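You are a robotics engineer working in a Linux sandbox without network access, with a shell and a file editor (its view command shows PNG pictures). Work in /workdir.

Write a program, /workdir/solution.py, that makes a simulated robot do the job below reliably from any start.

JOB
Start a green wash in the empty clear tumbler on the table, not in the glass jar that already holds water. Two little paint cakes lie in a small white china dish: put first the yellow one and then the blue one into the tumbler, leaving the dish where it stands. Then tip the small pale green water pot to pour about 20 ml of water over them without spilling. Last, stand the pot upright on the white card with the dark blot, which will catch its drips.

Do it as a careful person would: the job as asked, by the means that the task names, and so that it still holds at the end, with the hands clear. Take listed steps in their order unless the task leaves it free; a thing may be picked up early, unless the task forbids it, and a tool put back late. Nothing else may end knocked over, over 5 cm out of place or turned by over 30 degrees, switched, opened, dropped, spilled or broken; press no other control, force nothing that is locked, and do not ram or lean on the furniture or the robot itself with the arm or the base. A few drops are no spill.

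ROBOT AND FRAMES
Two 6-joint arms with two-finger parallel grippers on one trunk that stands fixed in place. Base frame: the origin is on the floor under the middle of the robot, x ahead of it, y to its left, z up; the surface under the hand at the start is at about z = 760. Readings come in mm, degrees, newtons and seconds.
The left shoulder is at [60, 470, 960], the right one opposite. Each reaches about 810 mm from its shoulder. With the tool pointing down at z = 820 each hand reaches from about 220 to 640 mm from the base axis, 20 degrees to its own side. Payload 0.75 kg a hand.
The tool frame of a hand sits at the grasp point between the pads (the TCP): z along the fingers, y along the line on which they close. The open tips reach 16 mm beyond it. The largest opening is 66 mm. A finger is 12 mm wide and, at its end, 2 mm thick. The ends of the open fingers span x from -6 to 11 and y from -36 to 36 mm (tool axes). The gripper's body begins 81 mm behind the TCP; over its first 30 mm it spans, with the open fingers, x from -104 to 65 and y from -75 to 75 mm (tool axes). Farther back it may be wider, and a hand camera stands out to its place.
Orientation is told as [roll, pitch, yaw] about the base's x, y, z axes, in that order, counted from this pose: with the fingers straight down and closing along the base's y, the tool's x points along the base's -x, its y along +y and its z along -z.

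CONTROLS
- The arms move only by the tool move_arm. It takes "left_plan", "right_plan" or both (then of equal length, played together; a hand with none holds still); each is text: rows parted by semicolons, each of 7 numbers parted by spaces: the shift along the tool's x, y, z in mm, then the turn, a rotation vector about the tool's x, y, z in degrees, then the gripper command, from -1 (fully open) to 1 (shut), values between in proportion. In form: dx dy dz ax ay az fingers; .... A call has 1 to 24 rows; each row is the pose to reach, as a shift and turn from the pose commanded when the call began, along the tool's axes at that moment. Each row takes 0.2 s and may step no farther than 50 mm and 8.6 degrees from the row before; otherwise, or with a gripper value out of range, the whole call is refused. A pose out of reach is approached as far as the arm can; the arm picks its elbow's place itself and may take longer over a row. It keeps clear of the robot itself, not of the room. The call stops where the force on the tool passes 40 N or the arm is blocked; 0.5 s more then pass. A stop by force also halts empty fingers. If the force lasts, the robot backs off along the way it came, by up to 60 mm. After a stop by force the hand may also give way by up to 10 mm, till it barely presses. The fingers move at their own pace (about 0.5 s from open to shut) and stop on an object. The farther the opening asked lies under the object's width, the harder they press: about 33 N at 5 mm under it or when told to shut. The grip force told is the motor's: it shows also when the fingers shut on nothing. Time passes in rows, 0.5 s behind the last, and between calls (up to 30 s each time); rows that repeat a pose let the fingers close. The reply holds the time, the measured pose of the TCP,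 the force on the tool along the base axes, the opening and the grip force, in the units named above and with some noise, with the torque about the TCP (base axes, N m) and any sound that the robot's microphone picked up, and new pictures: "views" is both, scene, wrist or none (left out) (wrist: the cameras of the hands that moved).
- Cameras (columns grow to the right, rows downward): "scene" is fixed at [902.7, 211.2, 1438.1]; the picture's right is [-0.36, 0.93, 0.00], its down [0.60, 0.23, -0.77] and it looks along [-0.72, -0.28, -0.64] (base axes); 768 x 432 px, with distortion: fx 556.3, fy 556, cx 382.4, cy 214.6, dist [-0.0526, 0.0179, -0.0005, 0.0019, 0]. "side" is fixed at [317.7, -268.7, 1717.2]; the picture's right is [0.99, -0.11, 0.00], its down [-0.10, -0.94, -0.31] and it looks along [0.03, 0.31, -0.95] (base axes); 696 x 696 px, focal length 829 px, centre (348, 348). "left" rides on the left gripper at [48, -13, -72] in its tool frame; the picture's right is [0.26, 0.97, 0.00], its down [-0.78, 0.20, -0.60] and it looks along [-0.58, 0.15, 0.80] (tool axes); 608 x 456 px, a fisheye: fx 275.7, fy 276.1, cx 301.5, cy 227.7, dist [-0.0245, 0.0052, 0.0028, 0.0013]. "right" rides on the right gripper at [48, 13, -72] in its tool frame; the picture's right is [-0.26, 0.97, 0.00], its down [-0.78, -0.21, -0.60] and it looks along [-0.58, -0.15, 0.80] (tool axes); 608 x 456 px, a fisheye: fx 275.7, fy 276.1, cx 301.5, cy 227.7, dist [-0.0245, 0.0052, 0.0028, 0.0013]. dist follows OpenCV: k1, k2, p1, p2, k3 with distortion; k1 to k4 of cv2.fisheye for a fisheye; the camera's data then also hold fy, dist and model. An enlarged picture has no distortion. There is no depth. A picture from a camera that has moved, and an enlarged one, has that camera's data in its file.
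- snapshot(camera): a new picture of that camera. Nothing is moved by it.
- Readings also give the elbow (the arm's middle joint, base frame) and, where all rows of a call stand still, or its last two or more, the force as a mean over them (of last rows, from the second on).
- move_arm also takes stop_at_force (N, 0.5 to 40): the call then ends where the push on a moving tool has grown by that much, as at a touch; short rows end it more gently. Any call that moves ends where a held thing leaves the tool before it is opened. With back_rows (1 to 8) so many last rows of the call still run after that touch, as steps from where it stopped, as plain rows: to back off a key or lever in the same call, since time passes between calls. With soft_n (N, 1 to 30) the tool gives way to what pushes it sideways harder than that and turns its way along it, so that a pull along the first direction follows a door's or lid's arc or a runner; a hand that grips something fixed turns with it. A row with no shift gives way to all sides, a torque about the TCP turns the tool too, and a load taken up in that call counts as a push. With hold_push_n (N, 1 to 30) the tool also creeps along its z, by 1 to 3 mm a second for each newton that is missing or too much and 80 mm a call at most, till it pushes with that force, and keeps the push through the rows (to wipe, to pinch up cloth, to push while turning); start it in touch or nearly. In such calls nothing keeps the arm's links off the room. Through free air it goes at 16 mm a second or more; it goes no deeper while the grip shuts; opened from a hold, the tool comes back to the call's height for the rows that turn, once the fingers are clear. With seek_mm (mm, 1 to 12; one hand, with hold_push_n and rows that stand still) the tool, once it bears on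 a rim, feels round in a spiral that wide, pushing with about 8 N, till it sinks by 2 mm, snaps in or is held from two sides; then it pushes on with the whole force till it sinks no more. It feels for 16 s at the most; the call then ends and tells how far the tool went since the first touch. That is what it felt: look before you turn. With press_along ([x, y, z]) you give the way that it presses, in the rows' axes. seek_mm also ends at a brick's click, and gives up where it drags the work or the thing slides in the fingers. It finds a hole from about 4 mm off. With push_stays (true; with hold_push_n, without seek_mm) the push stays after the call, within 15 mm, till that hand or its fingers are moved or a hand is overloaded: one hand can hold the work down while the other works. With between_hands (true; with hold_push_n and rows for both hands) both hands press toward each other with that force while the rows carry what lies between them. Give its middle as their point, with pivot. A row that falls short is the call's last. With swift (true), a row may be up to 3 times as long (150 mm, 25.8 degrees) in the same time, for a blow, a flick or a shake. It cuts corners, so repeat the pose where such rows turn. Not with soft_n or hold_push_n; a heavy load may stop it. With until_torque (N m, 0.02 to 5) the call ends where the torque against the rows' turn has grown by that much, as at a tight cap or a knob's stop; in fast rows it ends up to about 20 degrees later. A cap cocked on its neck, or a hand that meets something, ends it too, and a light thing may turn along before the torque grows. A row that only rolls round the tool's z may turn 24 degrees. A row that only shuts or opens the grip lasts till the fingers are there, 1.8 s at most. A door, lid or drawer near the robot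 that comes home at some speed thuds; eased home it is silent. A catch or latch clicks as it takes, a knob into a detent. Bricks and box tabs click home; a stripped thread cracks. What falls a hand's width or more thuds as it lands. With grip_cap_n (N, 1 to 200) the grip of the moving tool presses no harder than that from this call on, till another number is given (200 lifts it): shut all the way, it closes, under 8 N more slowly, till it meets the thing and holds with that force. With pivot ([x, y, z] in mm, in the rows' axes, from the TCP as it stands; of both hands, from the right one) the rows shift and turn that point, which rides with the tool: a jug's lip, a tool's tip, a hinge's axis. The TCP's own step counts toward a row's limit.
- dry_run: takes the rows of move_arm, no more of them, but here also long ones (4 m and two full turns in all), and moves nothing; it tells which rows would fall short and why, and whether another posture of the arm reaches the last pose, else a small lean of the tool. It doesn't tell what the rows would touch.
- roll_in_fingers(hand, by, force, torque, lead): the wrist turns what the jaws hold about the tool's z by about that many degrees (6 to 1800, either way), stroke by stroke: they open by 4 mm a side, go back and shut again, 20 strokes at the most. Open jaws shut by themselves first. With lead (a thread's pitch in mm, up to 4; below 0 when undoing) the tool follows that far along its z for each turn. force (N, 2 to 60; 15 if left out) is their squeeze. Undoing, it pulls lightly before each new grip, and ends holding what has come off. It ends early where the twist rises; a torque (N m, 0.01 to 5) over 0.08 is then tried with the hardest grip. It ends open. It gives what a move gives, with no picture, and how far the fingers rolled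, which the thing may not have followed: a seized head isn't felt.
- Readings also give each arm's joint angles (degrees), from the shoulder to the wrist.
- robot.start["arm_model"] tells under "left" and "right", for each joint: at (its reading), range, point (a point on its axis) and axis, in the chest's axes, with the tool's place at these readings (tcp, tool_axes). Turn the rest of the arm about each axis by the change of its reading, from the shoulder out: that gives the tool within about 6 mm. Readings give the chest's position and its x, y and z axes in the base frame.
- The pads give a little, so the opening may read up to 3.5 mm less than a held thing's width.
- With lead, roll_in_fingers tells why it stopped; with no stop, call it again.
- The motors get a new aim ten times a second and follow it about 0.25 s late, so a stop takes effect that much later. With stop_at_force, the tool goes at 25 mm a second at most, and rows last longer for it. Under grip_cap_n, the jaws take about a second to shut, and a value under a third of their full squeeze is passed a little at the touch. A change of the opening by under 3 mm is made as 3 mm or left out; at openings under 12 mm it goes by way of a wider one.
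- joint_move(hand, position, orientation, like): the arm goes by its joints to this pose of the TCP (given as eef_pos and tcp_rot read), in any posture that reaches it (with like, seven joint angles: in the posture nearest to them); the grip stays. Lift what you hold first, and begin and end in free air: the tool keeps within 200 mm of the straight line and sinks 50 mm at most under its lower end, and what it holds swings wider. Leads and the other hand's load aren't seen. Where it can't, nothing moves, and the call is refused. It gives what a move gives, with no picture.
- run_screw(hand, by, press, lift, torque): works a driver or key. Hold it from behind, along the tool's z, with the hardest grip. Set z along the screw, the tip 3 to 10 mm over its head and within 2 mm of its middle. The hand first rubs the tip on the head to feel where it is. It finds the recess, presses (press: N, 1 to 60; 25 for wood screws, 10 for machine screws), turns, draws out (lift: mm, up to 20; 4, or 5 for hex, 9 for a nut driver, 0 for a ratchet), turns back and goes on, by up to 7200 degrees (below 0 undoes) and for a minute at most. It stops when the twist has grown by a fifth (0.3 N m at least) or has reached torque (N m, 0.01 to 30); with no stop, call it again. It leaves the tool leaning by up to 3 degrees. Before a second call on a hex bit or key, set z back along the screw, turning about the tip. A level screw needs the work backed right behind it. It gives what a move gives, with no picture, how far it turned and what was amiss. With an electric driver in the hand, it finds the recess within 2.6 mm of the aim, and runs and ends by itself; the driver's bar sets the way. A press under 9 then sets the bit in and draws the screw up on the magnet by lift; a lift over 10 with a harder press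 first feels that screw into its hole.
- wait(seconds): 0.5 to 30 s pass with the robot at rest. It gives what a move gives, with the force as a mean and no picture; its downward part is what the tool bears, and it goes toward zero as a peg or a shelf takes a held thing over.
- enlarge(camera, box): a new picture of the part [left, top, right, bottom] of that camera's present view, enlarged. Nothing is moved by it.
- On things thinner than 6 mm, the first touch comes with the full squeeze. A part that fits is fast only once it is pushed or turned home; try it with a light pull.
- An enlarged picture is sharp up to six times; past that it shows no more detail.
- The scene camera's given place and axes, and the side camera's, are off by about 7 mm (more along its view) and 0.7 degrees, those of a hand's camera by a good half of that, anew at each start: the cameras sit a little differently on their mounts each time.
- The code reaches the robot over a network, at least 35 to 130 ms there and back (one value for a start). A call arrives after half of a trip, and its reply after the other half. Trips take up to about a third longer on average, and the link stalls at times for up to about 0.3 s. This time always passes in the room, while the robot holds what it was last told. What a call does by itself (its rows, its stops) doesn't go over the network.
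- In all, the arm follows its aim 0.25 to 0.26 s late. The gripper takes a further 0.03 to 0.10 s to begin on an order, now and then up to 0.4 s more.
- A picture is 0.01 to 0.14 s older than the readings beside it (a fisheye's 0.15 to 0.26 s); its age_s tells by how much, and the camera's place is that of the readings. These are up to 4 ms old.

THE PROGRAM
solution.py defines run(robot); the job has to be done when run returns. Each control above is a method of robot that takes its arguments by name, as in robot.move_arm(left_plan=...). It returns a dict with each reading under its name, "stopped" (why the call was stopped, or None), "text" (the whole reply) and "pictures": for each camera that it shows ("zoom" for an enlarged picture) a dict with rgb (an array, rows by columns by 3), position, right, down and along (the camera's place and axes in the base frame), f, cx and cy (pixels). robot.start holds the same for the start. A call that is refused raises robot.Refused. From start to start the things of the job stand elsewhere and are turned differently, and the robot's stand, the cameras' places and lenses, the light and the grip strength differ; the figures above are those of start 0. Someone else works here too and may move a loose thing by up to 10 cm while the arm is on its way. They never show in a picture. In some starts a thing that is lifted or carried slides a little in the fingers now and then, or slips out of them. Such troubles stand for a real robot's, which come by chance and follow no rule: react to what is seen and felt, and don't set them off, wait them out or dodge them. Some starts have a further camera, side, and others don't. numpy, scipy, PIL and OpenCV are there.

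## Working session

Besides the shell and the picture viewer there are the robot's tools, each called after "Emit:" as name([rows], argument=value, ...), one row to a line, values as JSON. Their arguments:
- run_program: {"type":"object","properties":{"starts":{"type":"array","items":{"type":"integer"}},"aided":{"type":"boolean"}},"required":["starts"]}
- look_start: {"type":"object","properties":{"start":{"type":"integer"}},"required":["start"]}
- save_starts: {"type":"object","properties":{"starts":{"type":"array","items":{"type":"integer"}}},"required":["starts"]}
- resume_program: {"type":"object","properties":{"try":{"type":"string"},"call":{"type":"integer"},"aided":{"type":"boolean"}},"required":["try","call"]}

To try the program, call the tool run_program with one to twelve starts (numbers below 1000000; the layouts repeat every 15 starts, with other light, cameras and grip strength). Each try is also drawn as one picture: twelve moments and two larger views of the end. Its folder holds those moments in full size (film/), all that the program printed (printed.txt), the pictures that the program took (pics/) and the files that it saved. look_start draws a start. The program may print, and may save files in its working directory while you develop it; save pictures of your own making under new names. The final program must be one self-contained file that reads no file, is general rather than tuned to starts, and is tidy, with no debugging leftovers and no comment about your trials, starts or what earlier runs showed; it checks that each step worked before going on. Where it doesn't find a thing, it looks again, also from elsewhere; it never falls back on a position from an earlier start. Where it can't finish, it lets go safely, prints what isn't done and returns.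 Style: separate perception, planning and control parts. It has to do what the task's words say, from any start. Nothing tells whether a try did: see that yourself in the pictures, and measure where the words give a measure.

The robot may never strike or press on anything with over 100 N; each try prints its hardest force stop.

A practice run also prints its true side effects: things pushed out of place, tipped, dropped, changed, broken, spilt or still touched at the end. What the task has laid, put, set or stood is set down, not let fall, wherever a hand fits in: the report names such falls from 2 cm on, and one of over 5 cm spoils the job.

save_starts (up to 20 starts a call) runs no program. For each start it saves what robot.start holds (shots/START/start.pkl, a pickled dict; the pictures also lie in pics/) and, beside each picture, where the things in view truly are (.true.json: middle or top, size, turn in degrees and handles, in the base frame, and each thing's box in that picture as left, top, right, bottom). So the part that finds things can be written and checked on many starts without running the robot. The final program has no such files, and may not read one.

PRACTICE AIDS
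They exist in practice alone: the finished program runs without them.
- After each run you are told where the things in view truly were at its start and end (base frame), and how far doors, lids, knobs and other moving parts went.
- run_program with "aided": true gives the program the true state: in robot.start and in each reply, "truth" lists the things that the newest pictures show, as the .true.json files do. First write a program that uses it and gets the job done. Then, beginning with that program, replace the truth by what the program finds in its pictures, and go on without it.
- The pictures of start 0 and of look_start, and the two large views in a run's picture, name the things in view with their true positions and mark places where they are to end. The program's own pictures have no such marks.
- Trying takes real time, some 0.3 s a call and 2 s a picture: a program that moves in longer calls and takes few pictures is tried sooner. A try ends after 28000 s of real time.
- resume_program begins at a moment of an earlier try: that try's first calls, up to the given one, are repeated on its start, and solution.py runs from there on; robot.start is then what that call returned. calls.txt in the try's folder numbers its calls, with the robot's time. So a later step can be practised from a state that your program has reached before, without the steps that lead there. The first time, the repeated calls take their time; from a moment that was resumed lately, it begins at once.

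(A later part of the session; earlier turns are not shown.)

```bash
cd /workdir && cat src/d_things.py src/e_cake.py src/f_pot.py
```

```text
# ======================================================================================
# Perception: where the things stand
# ======================================================================================

DISH_RADIUS, DISH_HEIGHT = 37.0, 24.6
TUMBLER_RADIUS, TUMBLER_HEIGHT = 38.7, 91.0
CARD_SIZE, CARD_THICKNESS = np.array([127.0, 89.0]), 1.3


def ramp(values, zero, one):
    return np.clip((values - zero) / (one - zero), 0, 1)


def tints(view, sigma=0.7):
    """For each pixel: green against red, blue against green (both as logarithms) and brightness."""
    r, g, b = np.moveaxis(view.colours(sigma) + 4, -1, 0)
    return np.log(g / r), np.log(b / g), np.maximum(g, b)


def whiteness(view):
    green, blue, light = tints(view)
    return (ramp(green, -0.22, -0.14) * ramp(green, 0.07, 0.02) * ramp(blue, -0.28, -0.19)
            * ramp(blue, 0.25, 0.15) * ramp(light, 90, 120))


def woodiness(view):
    green, blue, light = tints(view, 1.5)
    return ramp(green, -0.12, -0.2) * ramp(blue, -0.12, -0.2) * ramp(blue, -0.9, -0.7) * ramp(light, 25, 45)


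def paint(view, colour):
    """How much each pixel looks like the yellow or the blue cake."""
    green, blue, light = tints(view)
    if colour == "yellow":
        return ramp(blue, -0.6, -1.0) * ramp(green, -0.32, -0.22) * ramp(light, 70, 120)
    return ramp(blue, 0.15, 0.4) * ramp(green, 0.05, 0.2) * ramp(light, 45, 85)


def annulus(inner, outer):
    size = int(outer) + 2
    away = np.hypot(*(np.indices((2 * size + 1,) * 2) - size))
    weights = ramp(away, inner - 0.5, inner + 0.5) * ramp(away, outer + 0.5, outer - 0.5)
    return (weights / weights.sum()).astype(np.float32)


def mean_over(flat, seen, kernel):
    """Mean of a laid-out image under the kernel, and the share of the kernel that is seen."""
    share = cv2.filter2D(seen.astype(np.float32), -1, kernel, borderType=cv2.BORDER_CONSTANT)
    total = cv2.filter2D((flat * seen).astype(np.float32), -1, kernel, borderType=cv2.BORDER_CONSTANT)
    return total / np.maximum(share, 0.05), share


def dish_score(view, sheet):
    """A white disc at the rim's height with no white round it, the more so with the cakes in it."""
    white, seen = sheet.lay(view, whiteness(view), TABLE_Z + DISH_HEIGHT)
    rim, share = mean_over(white, seen, annulus(27, 35))
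    cakes = [mean_over(sheet.lay(view, paint(view, colour), TABLE_Z + 15)[0], seen, annulus(0, 28))[0]
             for colour in ("yellow", "blue")]
    around = mean_over(white, seen, annulus(40, 50))[0]
    return (rim - around) * (1 + 0.25 * ramp(np.array(cakes), 0, 0.04).sum(0)), share


def tumbler_score(view, sheet):
    """A thin dark ring at the rim's height."""
    grey, seen = sheet.lay(view, np.log(view.rgb.mean(2, dtype=np.float32) + 10), TABLE_Z + TUMBLER_HEIGHT)
    line = ramp(cv2.morphologyEx(blur(grey, 0.8), cv2.MORPH_BLACKHAT, np.ones((7, 7))), 0.1, 0.4)
    ring, share = mean_over(line, seen, annulus(TUMBLER_RADIUS - 1.5, TUMBLER_RADIUS + 1.5))
    beside = [mean_over(line, seen, annulus(TUMBLER_RADIUS + d - 2, TUMBLER_RADIUS + d + 2))[0] for d in (-7, 7)]
    return ring - np.maximum(*beside), share


def pot_score(view, sheet):
    """Neither wood nor paper wherever the pot's body would be but round it, and pale green glaze at the mouth."""
    green, blue, light = tints(view)
    cool = ramp(green, -0.12, -0.04) * ramp(green, 0.35, 0.25) * ramp(blue, 0.3, 0.15) * (1 - whiteness(view))
    pale = ramp(green, -0.04, 0.02) * ramp(green - blue, 0.07, 0.14) * ramp(light, 50, 80)
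    body, share = np.mean([mean_over(*sheet.lay(view, cool, TABLE_Z + height), annulus(0, radius))
                           for height, radius in ((8, 20), (27, 22), (52, 19))], axis=0)
    around = mean_over(*sheet.lay(view, cool, TABLE_Z + 27), annulus(32, 50))[0]
    glaze = mean_over(*sheet.lay(view, pale, TABLE_Z + 52), annulus(0, 24))[0]
    return (body - around) * ramp(glaze, 0.04, 0.2), share


def card_score(view, sheet):
    """A dark spot amid white."""
    white, seen = sheet.lay(view, whiteness(view), TABLE_Z + 1)
    light, _ = sheet.lay(view, tints(view)[2], TABLE_Z + 1)
    paper, share = mean_over(white, seen, annulus(30, 42))
    blot = mean_over(ramp(light, 130, 90) * (1 - white), seen, annulus(0, 22))[0]
    return ramp(paper, 0.5, 1.0) * ramp(blot, 0.0, 0.3), share


def cake_score(colour, view, sheet):
    """A small patch of a cake's colour."""
    flat, seen = sheet.lay(view, paint(view, colour), TABLE_Z + 10)
    patch, share = mean_over(flat, seen, annulus(0, 8))
    return patch - 2 * mean_over(flat, seen, annulus(19, 27))[0], share


def bare_score(view, sheet):
    """Nothing but wood."""
    return mean_over(*sheet.lay(view, woodiness(view), TABLE_Z), annulus(0, 28))


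def score_maps(views, score, sheet):
    """Each view's score at each place of the sheet, and the share of the thing that it would see there."""
    return np.swapaxes([score(view, sheet) for view in views], 0, 1)


def best_scores(views, score, sheet):
    """At each place of the sheet, the best score among the views that see the place well."""
    values, shares = score_maps(views, score, sheet)
    return np.max(values * ramp(shares, 0.5, 0.9), axis=0)


def white_edge(view, pixels, normals, reach):
    """Where white china gives way to wood: the pixels, which of them are clear, and which could be."""
    colours = view.colours()
    found, rise = find_steps(colours[..., 0] - 1.9 * colours[..., 2], pixels, normals, reach)
    return found, rise > 8, view.shows(pixels)


def dark_line(view, pixels, normals, reach):
    """The middle of a dark line about 2 mm wide: the pixels, which of them are clear, and which could be."""
    half = max(1.0, 1.2 / view.mm_per_pixel(view.on_plane(pixels[:1], TABLE_Z + TUMBLER_HEIGHT)[0]))
    grey = blur(np.log(view.colours().mean(2) + 10), 0.7 * half)
    aside = int(round(4 * half))
    values, offsets = profiles(grey, pixels, normals, reach + aside / 2)
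    ground = np.minimum(values[:, :-2 * aside], values[:, 2 * aside:])
    offset, depth = strongest(ground - values[:, aside:-aside], offsets[aside:-aside])
    light = ground.max(1) > np.log(65)
    clear = depth > np.where(light, 0.08, 0.25)
    return pixels + offset[:, None] * normals, clear, view.shows(pixels) & (light | clear)


def fit_rim(view, edge, xy, radius, height):
    """A level circle near xy: its centre, its radius as seen, and the share of its visible part that is borne out."""
    xy = np.array(xy, float)
    for reach in (8, 3, 1.5):
        pixels = view.project(circle(radius, count=120) + on_table(xy, height))
        pixel = view.mm_per_pixel(on_table(xy, height))
        found, clear, shown = edge(view, pixels, normals_of(pixels), max(2, reach / pixel))
        points = view.on_plane(found, TABLE_Z + height)[clear & shown, :2]
        if len(points) < 15:
            return xy, radius, 0.0
        fit = least_squares(lambda c: np.linalg.norm(points - c, axis=1) - radius, xy,
                            loss="cauchy", f_scale=reach / 6)
        xy = fit.x
    return xy, radius + np.median(fit.fun), np.sum(np.abs(fit.fun) < max(0.8, pixel)) / max(shown.sum(), 45)


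def fit_card(views, near):
    """The card's middle near a point, its turn, and how clearly the views show its edges there.

    What is neither white nor wood stands in the way, and counts as unseen.
    """
    sheet = Sheet(near - 130, near + 130, step=2.0)
    laid = [sheet.lay(view, np.dstack([whiteness(view), woodiness(view)]), TABLE_Z + CARD_THICKNESS) for view in views]
    white, wood = np.moveaxis(np.max([flat * seen[..., None] for flat, seen in laid], axis=0), -1, 0)
    seen = np.maximum(white, wood) > 0.5
    close = sheet.away(near) < 35
    around = np.stack(np.indices((91, 91)), -1) * 2.0 - 90
    fits = []
    for angle in range(0, 180, 3):
        beyond = np.max(np.abs(around @ turn(UP * angle)[:2, :2]) - CARD_SIZE / 2, axis=-1)
        bands = [(np.abs(beyond - middle) < 4).astype(np.float32) for middle in (-4, 4)]
        (inner, share), (outer, _) = (mean_over(white, seen, band / band.sum()) for band in bands)
        score = (inner - outer) * ramp(share, 0.1, 0.4) * close
        fits.append((sheet.peak(score), angle, score.max()))
    return max(fits, key=lambda fit: fit[2])


# ======================================================================================
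# Perception: the paint cakes
# ======================================================================================

CAKE_HALF = np.array([12.0, 8.0, 4.0])
CAKE_CORNERS = (np.indices((2, 2, 2)).reshape(3, -1).T * 2 - 1) * CAKE_HALF
LABEL_FRAME = np.array([[sx * x, sy * y, CAKE_HALF[2]] for sx in (-1, 1) for sy in (-1, 1)
                        for x, y in ((10.25, 4.9), (9.85, 5.7), (9.05, 6.1))])
OTHER_COLOUR = {"yellow": "blue", "blue": "yellow"}


def cake_mask(view, colour):
    """Pixels of a cake's own colour, without the glow that it casts on white china."""
    r, g, b = np.moveaxis(view.colours(1.0), -1, 0)
    strength, least = (g - b, 0.55) if colour == "yellow" else (b - r, 0.3)
    likely = paint(view, colour) > 0.5
    if likely.sum() < 20:
        return likely
    hue = (g > 0.7 * r) & (b < 0.6 * g) if colour == "yellow" else b > 1.2 * g
    mask = (hue & (strength > least * np.percentile(strength[likely], 80))).astype(np.uint8)
    return cv2.morphologyEx(mask, cv2.MORPH_CLOSE, np.ones((9, 9))) > 0


def thinned(pixels, most=120):
    return np.asarray(pixels[::len(pixels) // most + 1], float)


def cake_marks(view, colour, near, radius):
    """Of the largest patch of a cake's colour near a point: its outline, which of that is a
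    free edge, and the pixels of the dark frame printed on it. None if there is no such patch."""
    pixel = view.mm_per_pixel(near)
    outlines = cv2.findContours(cake_mask(view, colour).astype(np.uint8), cv2.RETR_EXTERNAL, cv2.CHAIN_APPROX_NONE)[0]
    outlines = [o for o in outlines if np.linalg.norm(o[:, 0].mean(0) - view.project(near)) * pixel < radius]
    outline = max(outlines, key=cv2.contourArea, default=None)
    if outline is None or cv2.contourArea(outline) * pixel ** 2 < 60:
        return None
    patch = cv2.fillPoly(np.zeros(view.hidden.shape, np.uint8), [outline], 1)
    inside = cv2.distanceTransform(patch, cv2.DIST_L2, 3) * pixel > 0.8
    light = view.colours(1.0)[..., 1 if colour == "yellow" else 2]
    width = 2 * int(0.8 / pixel) + 1
    dark = inside & (light < 0.75 * cv2.morphologyEx(light, cv2.MORPH_CLOSE, np.ones((width, width))))
    covers = cake_mask(view, OTHER_COLOUR[colour]) | view.hidden
    outline = thinned(outline[:, 0])
    away = sample(cv2.distanceTransform((~covers).astype(np.uint8), cv2.DIST_L2, 3), outline[None])[0]
    return outline, (away * pixel > 1.5) & view.shows(outline), thinned(np.argwhere(dark)[:, ::-1], 200)


def beyond_hull(corners, pixels):
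    """How far pixels lie outside the convex hull of some corners (below 0 inside)."""
    hull = corners[cv2.convexHull(corners.astype(np.float32), returnPoints=False)[:, 0]]
    along = unit(np.roll(hull, -1, 0) - hull)
    normals = np.c_[along[:, 1], -along[:, 0]]
    return np.max(pixels @ normals.T - np.sum(hull * normals, 1), axis=1)


def oddness(cake):
    """Weighs a fit's cost: down for a cake that lies flat on the table, up for one that sinks into it."""
    lowest = np.sort(apply(cake, CAKE_CORNERS)[:, 2])[:4] - TABLE_Z
    return 3.0 if lowest[0] < -3.5 else 0.4 if lowest[-1] < 2.5 else 1.0


def fit_cake(views, colour, near, radius=45.0):
    """The pose of a cake near a point, from two or more close views, or None.

    Its sides may be too dark to show their colour, so the outline may run anywhere between
    that of the upper face and that of the whole cake.
    """
    seen = [(view, *marks) for view in views if (marks := cake_marks(view, colour, near, radius))]
    if len(seen) < 2:
        return None

    def misfit(change, start):
        cake = nudged(start, change)
        corners = apply(cake, CAKE_CORNERS - 0.15 * np.sign(CAKE_CORNERS))
        axis = np.abs(start[2, :3]).argmax()
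        upper = CAKE_CORNERS[:, axis] * start[2, axis] > 0
        gaps = []
        for view, outline, free, frame in seen:
            pixels, pixel = view.project(corners), view.mm_per_pixel(near)
            whole, face = beyond_hull(pixels, outline), beyond_hull(pixels[upper], outline)
            gaps.append(pixel * (np.maximum(whole, 0) + free * (np.minimum(face, 0) + 0.1 * np.minimum(whole, 0))))
            gaps.append(pixel * beyond_hull(view.project(apply(cake, LABEL_FRAME)), frame))
        return np.concatenate(gaps + [change / 30])

    flat = seen[0][0].on_plane(seen[0][1], near[2])[:, :2]
    middle, sides, angle = cv2.minAreaRect(flat.astype(np.float32))
    yaw = turn(UP * (angle + 90 * (sides[0] < sides[1])))
    lies = [np.eye(3), about_z(90), *(turn(np.multiply(sign, lie)) for sign in (1, -1)
                                      for lie in ([35, 0, 0], [90, 0, 0], [0, 35, 0], [0, 80, 0]))]
    lies += [about_z(90) @ turn([0, tilt, 0]) for tilt in (80, -80)]
    starts = [pose([*middle, near[2]], yaw @ lie) for lie in lies]
    fits = [(least_squares(misfit, np.zeros(6), args=(start,), bounds=(-40, 40), loss="cauchy", f_scale=0.5,
                           max_nfev=25), start) for start in starts]
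    fit, start = min(fits, key=lambda pair: pair[0].cost * oddness(nudged(pair[1], pair[0].x)))
    return nudged(start, fit.x) if np.percentile(np.abs(fit.fun[:-6]), 70) < 0.8 else None


def paint_within(view, colour, middle, radius):
    """Square millimetres of a cake's colour that a view shows on a level disc."""
    sheet = Sheet(middle[:2] - radius, middle[:2] + radius)
    flat, seen = sheet.lay(view, paint(view, colour), middle[2])
    return np.sum(flat * seen * (sheet.away(middle[:2]) < radius))


# ======================================================================================
# Perception: the pot and its water
# ======================================================================================

POT_OUTSIDE = np.array([[16.0, 0.0], [23.8, 8.6], [24.0, 29.6], [18.0, 45.1], [21.0, 54.2]])
POT_INSIDE = np.array([[15.0, 2.5], [21.5, 9.6], [21.5, 29.0], [15.5, 44.9], [19.25, 54.9]])
POT_NECK, POT_MOUTH = POT_INSIDE[-2:]
LIP_FLARE = 18.0


def radius_at(profile, z):
    return np.interp(z, profile[:, 1], profile[:, 0])


POT_POINTS = np.vstack([circle(radius_at(POT_OUTSIDE, z), z, count=24) for z in (0, 4, 8.6, 19, 29.6, 37, 45, 55)])


def seen_through(eye, points, ring, margin=0.0):
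    """Which points of an upright round thing are seen within one of its rings (radius, height)."""
    crossing = eye + (points - eye) * ((ring[1] - eye[2]) / (points[:, 2] - eye[2] + 1e-9))[:, None]
    return np.hypot(crossing[:, 0], crossing[:, 1]) < ring[0] - margin


def pot_edges(view, pot):
    """Points of the pot (in its frame) that a view shows as edges, with normals toward the pot's paler side."""
    eye = apply(inverse(pot), view.eye)
    heights = np.arange(POT_OUTSIDE[0, 1], POT_OUTSIDE[-1, 1])
    body = np.c_[radius_at(POT_OUTSIDE, heights), heights]
    points, normals = [], []
    for ring in POT_OUTSIDE[[1, 2, 4]]:
        around = circle(*ring, count=90)
        beyond = circle(ring[0] + 0.4, ring[1], count=90)
        free = ~np.any([seen_through(eye, beyond, other) for other in body], axis=0)
        points.append(around[free])
        normals.append(-normals_of(view.project(apply(pot, around)))[free])
    for ring, other in ((POT_MOUTH, POT_NECK), (POT_NECK, POT_MOUTH)):
        around = circle(*ring, count=90)
        free = seen_through(eye, around, other, 0.5) & (around[:, :2] @ unit(eye[:2]) > -0.3 * ring[0])
        points.append(around[free])
        normals.append(normals_of(view.project(apply(pot, around)))[free])
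    return np.vstack(points), np.vstack(normals)


def fit_pot(view, guess, standing=False, seat=None):
    """The pot's pose near a guess, and the share of its visible edges that the view bears out.

    A held pot is seen nearly along its axis, so that its tilt shows poorly; but pads that
    hold its belly keep it near its seat, the pose in which they took it.
    """
    colours = view.colours(1.0)
    pale = 2 * colours[..., 1] - 1.5 * colours[..., 0]
    pixel = view.mm_per_pixel(apply(guess, UP * 45))
    free = np.array([1, 1, 0, 0, 0, 0] if standing else [1, 1, 1, 1, 1, 0])
    belly = pose(UP * 22)

    def placed(x):
        return guess @ belly @ pose((x * free)[:3], turn((x * free)[3:])) @ inverse(belly)

    def unseated(x):
        local = np.eye(4) if seat is None else inverse(seat) @ placed(x)
        return np.array([0.4 * (local @ belly)[0, 3], 0.5 * np.degrees(local[1, 2])])

    x = np.zeros(6)
    for reach in (6, 4, 2, 1, 1):
        points, normals = pot_edges(view, placed(x))
        pixels = view.project(apply(placed(x), points))
        found, rise = find_steps(pale, pixels, normals, max(2, reach / pixel))
        shown = view.shows(pixels)
        use = shown & (rise > 4)
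        if use.sum() < 30:
            return guess, 0.0

        def gaps(x):
            return pixel * np.sum((view.project(apply(placed(x), points)) - found) * normals, 1)[use]

        x = least_squares(lambda x: np.r_[softened(gaps(x), reach / 6), reach * unseated(x), x / 50], x).x
    return placed(x), np.sum(np.abs(gaps(x)) < max(0.35, pixel)) / shown.sum()


def fit_standing_pot(view, xy):
    """The same for a pot that stands near a place: level, or else a little askew, as on the card's edge."""
    level = fit_pot(view, pose(on_table(xy)), standing=True)
    if level[1] > 0.6:
        return level
    askew = fit_pot(view, level[0])
    return askew if askew[1] > 0.65 and tilt_of(askew[0]) < 8 else level


def fit_slid_pot(view, seat):
    """The same for a pot that may have slid from its seat, as far as to hang by its lip."""
    lip = pose(UP * POT_MOUTH[1])
    guesses = [seat @ lip @ pose(-UP * drop, turn([0, swing, 0])) @ inverse(lip)
               for drop in (10, 20, 32) for swing in (-20, 0, 20)]
    return max((fit_pot(view, guess) for guess in guesses), key=lambda fit: fit[1])


def fit_caught_pot(views, tool):
    """The pose of a pot that hangs by its wall from the shut fingertips, or None."""
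    corners = apply(tool, finger_corners(0, [0]).reshape(-1, 3))
    pinch, closing, fits = corners[corners[:, 2].argmin()], unit(tool[:3, 1] * [1, 1, 0]), []
    for side, swing in itertools.product((1, -1), (-20, 0, 20)):
        axes = turn(closing * swing) @ turn(np.cross(side * closing, UP) * LIP_FLARE)
        guess = pose(pinch, axes) @ pose(-side * closing * POT_MOUTH[0] - UP * POT_MOUTH[1])
        fits += [fit_pot(view, guess) for view in views]
    pot, support = max(fits, key=lambda fit: fit[1])
    gaps = pinch - apply(pot, circle(*POT_MOUTH))
    gap = gaps[np.linalg.norm(gaps, axis=1).argmin()]
    return shifted(pot, gap) if support > 0.45 and np.linalg.norm(gap) < 20 else None


def water_left(view, pot):
    """Millilitres in a nearly upright pot, from the water's edge on its wall, or None."""
    colours = view.colours(1.2) + 4
    greenish = np.log(colours[..., 1] / colours[..., 2])
    eye, up, pixel = apply(inverse(pot), view.eye), pot[2, :3], view.mm_per_pixel(pot[:3, 3])

    def edge(level, x=0.0, y=0.0):
        """The edge's pixels, and which of them are seen through the mouth."""
        ring = circle(radius_at(POT_INSIDE, level), level, count=120)
        ring[:, 2] -= ring[:, :2] @ up[:2] / up[2]
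        ring[:, :2] += x, y
        pixels = view.project(apply(pot, ring))
        in_sight = seen_through(eye, ring, POT_MOUTH, 1) & seen_through(eye, ring, POT_NECK, 0.8)
        return pixels, in_sight & view.shows(pixels)

    def contrast(level):
        pixels, shown = edge(level)
        aside = normals_of(pixels) * max(1.0, 0.25 / pixel)
        inner, outer = sample(greenish, np.array([pixels - aside, pixels + aside]))[:, shown]
        return np.mean(np.clip(outer - inner, -0.2, 0.2)) if shown.sum() > 10 else 0.0

    x = np.array([max(np.arange(4, 43, 0.25), key=contrast), 0.0, 0.0])
    for reach in (3, 1.5, 0.8, 0.8):
        pixels, shown = edge(*x)
        normals = normals_of(pixels)
        found, rise = find_steps(greenish, pixels, normals, max(2, reach / pixel))
        use = shown & (rise > 0.02)
        if use.sum() < 10:
            return None
        # An arc of over a quarter turn tells its own centre, which a slight error in the pot's tilt shifts.
        centred = 0.1 if use.sum() > 36 else 5.0
        fit = least_squares(lambda x: np.r_[pixel * np.sum((edge(*x)[0] - found) * normals, 1)[use], centred * x[1:]],
                            x, loss="cauchy", f_scale=reach / 6)
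        x = fit.x
    return water_below(x[0], tilt_of(pot)) if np.sum(np.abs(fit.fun[:-2]) < 0.25) > 0.6 * shown.sum() else None


def water_below(level, tilt=0.0):
    """Millilitres in the pot under a level surface that cuts its axis at the given height."""
    z = np.arange(POT_INSIDE[0, 1], POT_MOUTH[1], 0.1) + 0.05
    radius = radius_at(POT_INSIDE, z)
    dry = np.arccos(np.clip((level - z) / (radius * np.tan(np.radians(tilt)) + 1e-9), -1, 1))
    return np.sum(radius ** 2 * (np.pi - dry + np.sin(dry) * np.cos(dry))) * 0.1 / 1000


def water_kept(tilt):
    """Millilitres that lie under the neck or the lip of a pot at this tilt."""
    return max(water_below(z - r * np.tan(np.radians(tilt)), tilt) for r, z in (POT_NECK, POT_MOUTH))


def tilt_that_keeps(millilitres):
    tilts = np.arange(88, 20, -1.0)
    return np.interp(millilitres, [water_kept(tilt) for tilt in tilts], tilts)
```

```bash
cd /workdir && cat src/g_room.py src/h_arm.py src/i_clear.py
```

```text
# ======================================================================================
# Perception: keeping track of the table
# ======================================================================================

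WORK_AREA = Sheet([200, -380], [680, 480])
Finder = collections.namedtuple("Finder", "score least play")
FINDERS = {"dish": Finder(dish_score, 0.6, 7.0), "tumbler": Finder(tumbler_score, 0.22, 7.0),
           "pot": Finder(pot_score, 0.4, 7.0), "card": Finder(card_score, 0.5, 25.0)}
FARTHEST_SHIFT = 130.0


class Room:
    """What is known of the table: its map, the fixed cameras' true poses and the places of the things."""

    def __init__(self, robot, by_hand):
        self.robot = robot
        fixed = {name: self.snapshot(name) for name in ("scene", "side") if name in robot.start["pictures"]}
        self.table, self.first_views = map_table(list(fixed.values()), by_hand)
        self.cameras = {name: view.pose for name, view in fixed.items() if view in self.first_views}
        self.places = {}
        self.scaled = False

    def snapshot(self, name):
        view = View(self.robot.snapshot(camera=name), name)
        view.balance()
        return view

    def fixed_views(self):
        views = [self.snapshot(name) for name in self.cameras]
        for view, camera in zip(views, self.cameras.values()):
            view.pose = camera
        return views

    def find(self, views, names):
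        """Looks for things wherever they are. Returns the names of those that the views don't show."""
        missing = []
        for name in names:
            score, least, _ = FINDERS[name]
            values, shares = score_maps(views, score, WORK_AREA)
            weights = ramp(shares, 0.5, 0.9)
            mean = np.sum(values * weights, axis=0) / (weights.sum(0) + 0.3)
            if mean.max() > least:
                self.places[name] = WORK_AREA.peak(mean)
            else:
                missing.append(name)
        return missing

    def sight(self, name, views):
        """Where near its known place the views show a thing (or None), and whether it has surely been moved."""
        score, least, play = FINDERS[name]
        sheet = Sheet(self.places[name] - 180, self.places[name] + 180)
        away = sheet.away(self.places[name])
        values, shares = score_maps(views, score, sheet)
        best = np.max(values * ramp(shares, 0.5, 0.9), axis=0) * (away < FARTHEST_SHIFT)
        if best.max() < least:
            return None, False
        there = np.max((values * (shares > 0.25))[:, away < play])
        return sheet.peak(best), best.max() > max(least + 0.12, there / 0.6)

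    def refresh(self, views):
        """Follows things that no view shows in their old places and some view clearly shows nearby."""
        for name in self.places:
            xy, moved = self.sight(name, views)
            if moved:
                self.places[name] = xy

    def rescale(self, view, radius):
        """Sets the map's scale by the dish, which the view shows with this radius."""
        height = view.eye[2] - TABLE_Z
        factor = height / (radius / DISH_RADIUS * (height - DISH_HEIGHT) + DISH_HEIGHT)
        if abs(factor - 1) < 0.025:
            middle = self.places["dish"]
            self.table.rescale(middle, factor)
            self.places = {name: middle + factor * (xy - middle) for name, xy in self.places.items()}
            self.cameras = {name: shifted(camera, (factor - 1) * (camera[:3, 3] - on_table(middle)))
                            for name, camera in self.cameras.items()}
        self.scaled = True


def cake_spots(views, colour, near):
    """Places within reach of a fall from near a point that may be a cake, nearest first."""
    sheet = Sheet(near - 280, near + 280)
    best = best_scores(views, lambda view, sheet: cake_score(colour, view, sheet), sheet)
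    spots = []
    while best.max() > 0.3:
        spots.append(sheet.peak(best))
        best[sheet.away(spots[-1]) < 25] = 0
    return sorted(spots, key=lambda xy: np.linalg.norm(xy - near))


def bare_spots(views, near):
    """Places round a point where the views show the bare table."""
    sheet = Sheet(near - 180, near + 180)
    bare = best_scores(views, bare_score, sheet) > 0.93
    return sheet.xy[::10, ::10][(bare & (sheet.xy[..., 0] > WORK_AREA.low[0] + 120))[::10, ::10]]


# ======================================================================================
# Planning: the arm and the hand
# ======================================================================================

UPPER_ARM, ELBOW_SET, FOREARM, HAND_LENGTH = 305.85, 11.23, 300.0, 199.7
JOINT_LOW = np.array([-170.0, -95.0, 27.0, -165.0, 10.0, -170.0])
JOINT_HIGH = np.array([170.0, 66.0, 160.0, 165.0, 118.0, 170.0])


def about_y(angle):
    c, s = np.cos(np.radians(angle)), np.sin(np.radians(angle))
    return np.array([[c, 0, s], [0, 1, 0], [-s, 0, c]])


def about_z(angle):
    c, s = np.cos(np.radians(angle)), np.sin(np.radians(angle))
    return np.array([[c, -s, 0], [s, c, 0], [0, 0, 1]])


class Linkage:
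    """Kinematics of one arm. Joints: waist, shoulder, elbow, forearm roll, wrist pitch, wrist roll."""

    def __init__(self, start, side):
        model = start["arm_model"][side]
        self.shoulder = np.add(start["chest position"], model["point"][1])
        mirror = np.sign(model["axis"][0][2])
        self.signs = np.array([mirror, 1, 1, mirror, 1, mirror])
        self.lean, self.roll = np.eye(3), 0.0

    def corrected(self, read, true):
        """A copy that gives the true tool pose near the place where one read and one true pose were taken."""
        other = copy.copy(self)
        other.shoulder = self.shoulder + true[:3, 3] - read[:3, 3]
        other.roll = turn_of(read[:3, :3].T @ true[:3, :3])[2]
        other.lean = true[:3, :3] @ about_z(-other.roll) @ read[:3, :3].T
        return other

    def from_reading(self, angles):
        return np.delete(angles, 2) * self.signs

    def wrist(self, q):
        reach = (about_y(q[1] + ELBOW_SET) @ UP) * UPPER_ARM + (about_y(q[1] + q[2]) @ UP) * FOREARM
        return self.shoulder + about_z(q[0]) @ reach

    def tool(self, q):
        axes = about_z(q[0]) @ about_y(q[1] + q[2]) @ about_z(q[3]) @ about_y(q[4]) @ about_z(q[5])
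        return pose(self.wrist(q) + HAND_LENGTH * axes[:, 2], self.lean @ axes @ about_z(self.roll))

    def joints(self, tool, margin=0.0):
        """The joint angles (elbow up, wrist bent forward) that give a tool pose, or None."""
        axes = self.lean.T @ tool[:3, :3] @ about_z(-self.roll)
        reach = tool[:3, 3] - HAND_LENGTH * axes[:, 2] - self.shoulder
        cosine = (reach @ reach - UPPER_ARM ** 2 - FOREARM ** 2) / (2 * UPPER_ARM * FOREARM)
        if abs(cosine) >= 1:
            return None
        bend = np.arccos(cosine)
        upper = (np.arctan2(np.hypot(reach[0], reach[1]), reach[2])
                 - np.arctan2(FOREARM * np.sin(bend), UPPER_ARM + FOREARM * cosine))
        arm = np.array([azimuth_of(reach), np.degrees(upper) - ELBOW_SET, np.degrees(bend) + ELBOW_SET])
        m = (about_z(arm[0]) @ about_y(arm[1] + arm[2])).T @ axes
        wrist = np.degrees([np.arctan2(m[1, 2], m[0, 2]), np.arccos(np.clip(m[2, 2], -1, 1)),
                            np.arctan2(m[2, 1], -m[2, 0])])
        q = np.concatenate([arm, wrist])
        return q if np.all(q > JOINT_LOW + margin) and np.all(q < JOINT_HIGH - margin) else None

    def trace(self, tools, margin=0.0):
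        """Postures along closely spaced tool poses, or None where the arm cannot follow them smoothly."""
        path = []
        for tool in tools:
            q = self.joints(tool, margin)
            if q is None or path and np.abs(q - path[-1]).max() > 35:
                return None
            path.append(q)

    def radial(self, point):
        """Azimuth of a point as seen from the shoulder."""
        return azimuth_of(np.asarray(point)[:2] - self.shoulder[:2])

    def distance(self, point):
        return np.linalg.norm(np.asarray(point)[:2] - self.shoulder[:2])


def discomfort(path):
    """Grows as joints come near the ends of their range, the straight wrist among them."""
    margin = np.minimum(path - JOINT_LOW, JOINT_HIGH - path).reshape(-1, 6).min(0)
    return np.exp(-margin / 8).sum()


def straight(*tools, step=8.0):
    """Closely spaced poses along straight lines through the given ones."""
    out = [tools[0]]
    for a, b in zip(tools, tools[1:]):
        count = int(np.max(np.divide(pose_gap(a, b), (step, step / 2.5)))) + 1
        out += [blend(a, b, k / count) for k in range(1, count + 1)]
    return out


def tool_at(tips, axes):
    """The tool pose with these axes that has its fingertips at a point."""
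    return pose(tips - axes @ TIP_MIDDLE, axes)


def box_points(low, high, step):
    """Points on the faces of a box."""
    axes = [np.linspace(a, b, int(np.ceil((b - a) / step)) + 1) for a, b in zip(low, high)]
    points = np.stack(np.meshgrid(*axes), -1).reshape(-1, 3)
    return points[np.any((points == low) | (points == high), axis=1)]


BODY = np.vstack([box_points(low, high, 12) for low, high in (
    ((-30, -75, -115), (30, 75, -81)),
    ((-104, -30, -150), (-30, 30, -81)),
    ((30, -35, -110), (65, 35, -62)),
    ((-45, -45, -200), (45, 45, -115)))])


def finger_points(gap, back):
    """Points on the outside of both fingers, at the given distances from their ends."""
    corners = finger_corners(gap, back)
    following = np.roll(corners, 1, axis=1)
    points = np.vstack([corners + part * (following - corners) for part in (0, 0.25, 0.5, 0.75)]).reshape(-1, 3)
    return np.vstack([points, points * [1, -1, 1]])


def hand_points(gap):
    return np.vstack([finger_points(gap, np.arange(0, 97, 6)), BODY])

# ======================================================================================
# Planning: room to move
# ======================================================================================

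PLATFORM_FRONT, PLATFORM_TOP = 190.0, 850.0
CARRY_Z = TABLE_Z + 47.0  # low for the pot's sake, but with the fingertips above its rim should it fall
TRAVEL_Z = TABLE_Z + 120.0
TUMBLER_INSIDE = np.array([[32.3, 11.0], [37.2, 92.0]])
TUMBLER_OUTSIDE = np.array([[34.5, 0.0], [39.7, 92.0]])
FOOTPRINTS = {"dish": 37.0, "tumbler": 65.0, "pot": 35.0, "card": 78.0}
DISH_OUTLINE = np.array([[20, 0], [34, 15], [37, 24.6], [35.2, 24.6], [32, 16], [18, 4]])


class Solid:
    """Signed distance from an upright round thing, given by its outline of (radius, height) pairs."""

    STEP, BELOW = 0.25, 10.0

    def __init__(self, outline):
        closed = np.vstack([[0, outline[0, 1]], outline, [0, outline[-1, 1]]])
        mask = cv2.fillPoly(np.zeros((900, 600), np.uint8), [self._cells(closed).astype(np.int32)], 1)
        inside, outside = (cv2.distanceTransform(m, cv2.DIST_L2, cv2.DIST_MASK_PRECISE) for m in (mask, 1 - mask))
        self.field = (outside - inside) * self.STEP

    def _cells(self, pairs):
        return np.clip(np.round((pairs + [0, self.BELOW]) / self.STEP), 0, [599, 899]).astype(int)

    def distance(self, xy, points):
        local = points - on_table(xy)
        cells = self._cells(np.stack([np.hypot(local[..., 0], local[..., 1]), local[..., 2]], -1))
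        return self.field[cells[..., 1], cells[..., 0]]


SOLIDS = {"dish": Solid(DISH_OUTLINE), "tumbler": Solid(TUMBLER_OUTSIDE), "pot": Solid(POT_OUTSIDE)}


def without(places, name):
    return {other: xy for other, xy in places.items() if other != name}


def clearance(points, places):
    """Distance of each point from the table, the robot's platform and the things at their places."""
    platform = np.hypot(np.maximum(points[..., 0] - PLATFORM_FRONT, 0), np.maximum(points[..., 2] - PLATFORM_TOP, 0))
    things = [SOLIDS[name].distance(xy, points) for name, xy in places.items() if name in SOLIDS]
    return np.min([points[..., 2] - TABLE_Z, platform, *things], axis=0)


def least_clearance(tools, points, places):
    return min(clearance(apply(tool, points), places).min() for tool in tools)


def cake_distance(cake, points):
    beyond = np.abs(apply(inverse(cake), points)) - CAKE_HALF
    return np.linalg.norm(np.maximum(beyond, 0), axis=-1) + np.minimum(beyond.max(-1), 0)


def at_height(tool, points, height):
    """The pose lifted or lowered till the lowest of the points that ride on it is at the height."""
    return shifted(tool, UP * (height - apply(tool, points)[:, 2].min()))


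def raised(tool, points, height=TRAVEL_Z):
    """The pose lifted to that height, unless it is higher already."""
    return at_height(tool, points, max(height, apply(tool, points)[:, 2].min()))


def overhead(model, tips, spin=0.0):
    """The posture with the fingertips at a point and the tool as steep as the arm's reach allows."""
    for slant in range(0, 51, 5):
        q = model.joints(tool_at(tips, slanted(model.radial(tips), slant, spin)), margin=6)
        if q is not None:
            return q
    raise Trouble("a place to look from is out of reach")


def route(model, start, goal, points):
    """Postures from start to goal, arched so that the points sink under neither end's nor the travel height."""
    part = np.linspace(0, 1, 21)[:, None]
    for arch in range(0, 30, 2):
        path = start + part * (goal - start) - arch * np.sin(np.pi * part) * np.eye(6)[1]
        lowest = [apply(model.tool(q), points)[:, 2].min() for q in path]
        if min(lowest) > min(lowest[0], lowest[-1], TRAVEL_Z) - 4:
            return path
    raise Trouble("no way was found that stays above the things on the table")


def level_axes(tool, held):
    """The tool's axes, swung till what it holds is level."""
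    return swing_to(tool[:3, :3] @ held[:3, 2], UP) @ tool[:3, :3]


def plan_set_down(model, tool, held, load, spots, near, places):
    """Tool poses that carry a held thing, as low as may be, to rest level on one of the spots near a point."""
    points = np.vstack([hand_points(np.ptp(load[:, 1]) + 24), load])
    options = itertools.product(spots, (CARRY_Z, TRAVEL_Z))
    for xy, height in sorted(options, key=lambda option: np.linalg.norm(option[0] - near) + option[1]):
        axes = about_z(model.radial(xy) - model.radial(tool[:3, 3])) @ level_axes(tool, held)
        at = load @ axes.T
        size = np.linalg.norm(at[:, :2] - at[:, :2].mean(0), axis=1).max()
        if any(np.linalg.norm(xy - place) < FOOTPRINTS[name] + size + 22 for name, place in places.items()):
            continue
        rest = pose(on_table(xy) - [*at[:, :2].mean(0), at[:, 2].min()], axes)
        way = [raised(tool, points, height), raised(rest, points, height), rest]
        if (model.trace(straight(*way), margin=3) is not None
                and least_clearance(straight(*way[:2], shifted(rest, UP * 14)), points, places) > 10):
            return way
    raise Trouble("there is no free place within reach")
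```

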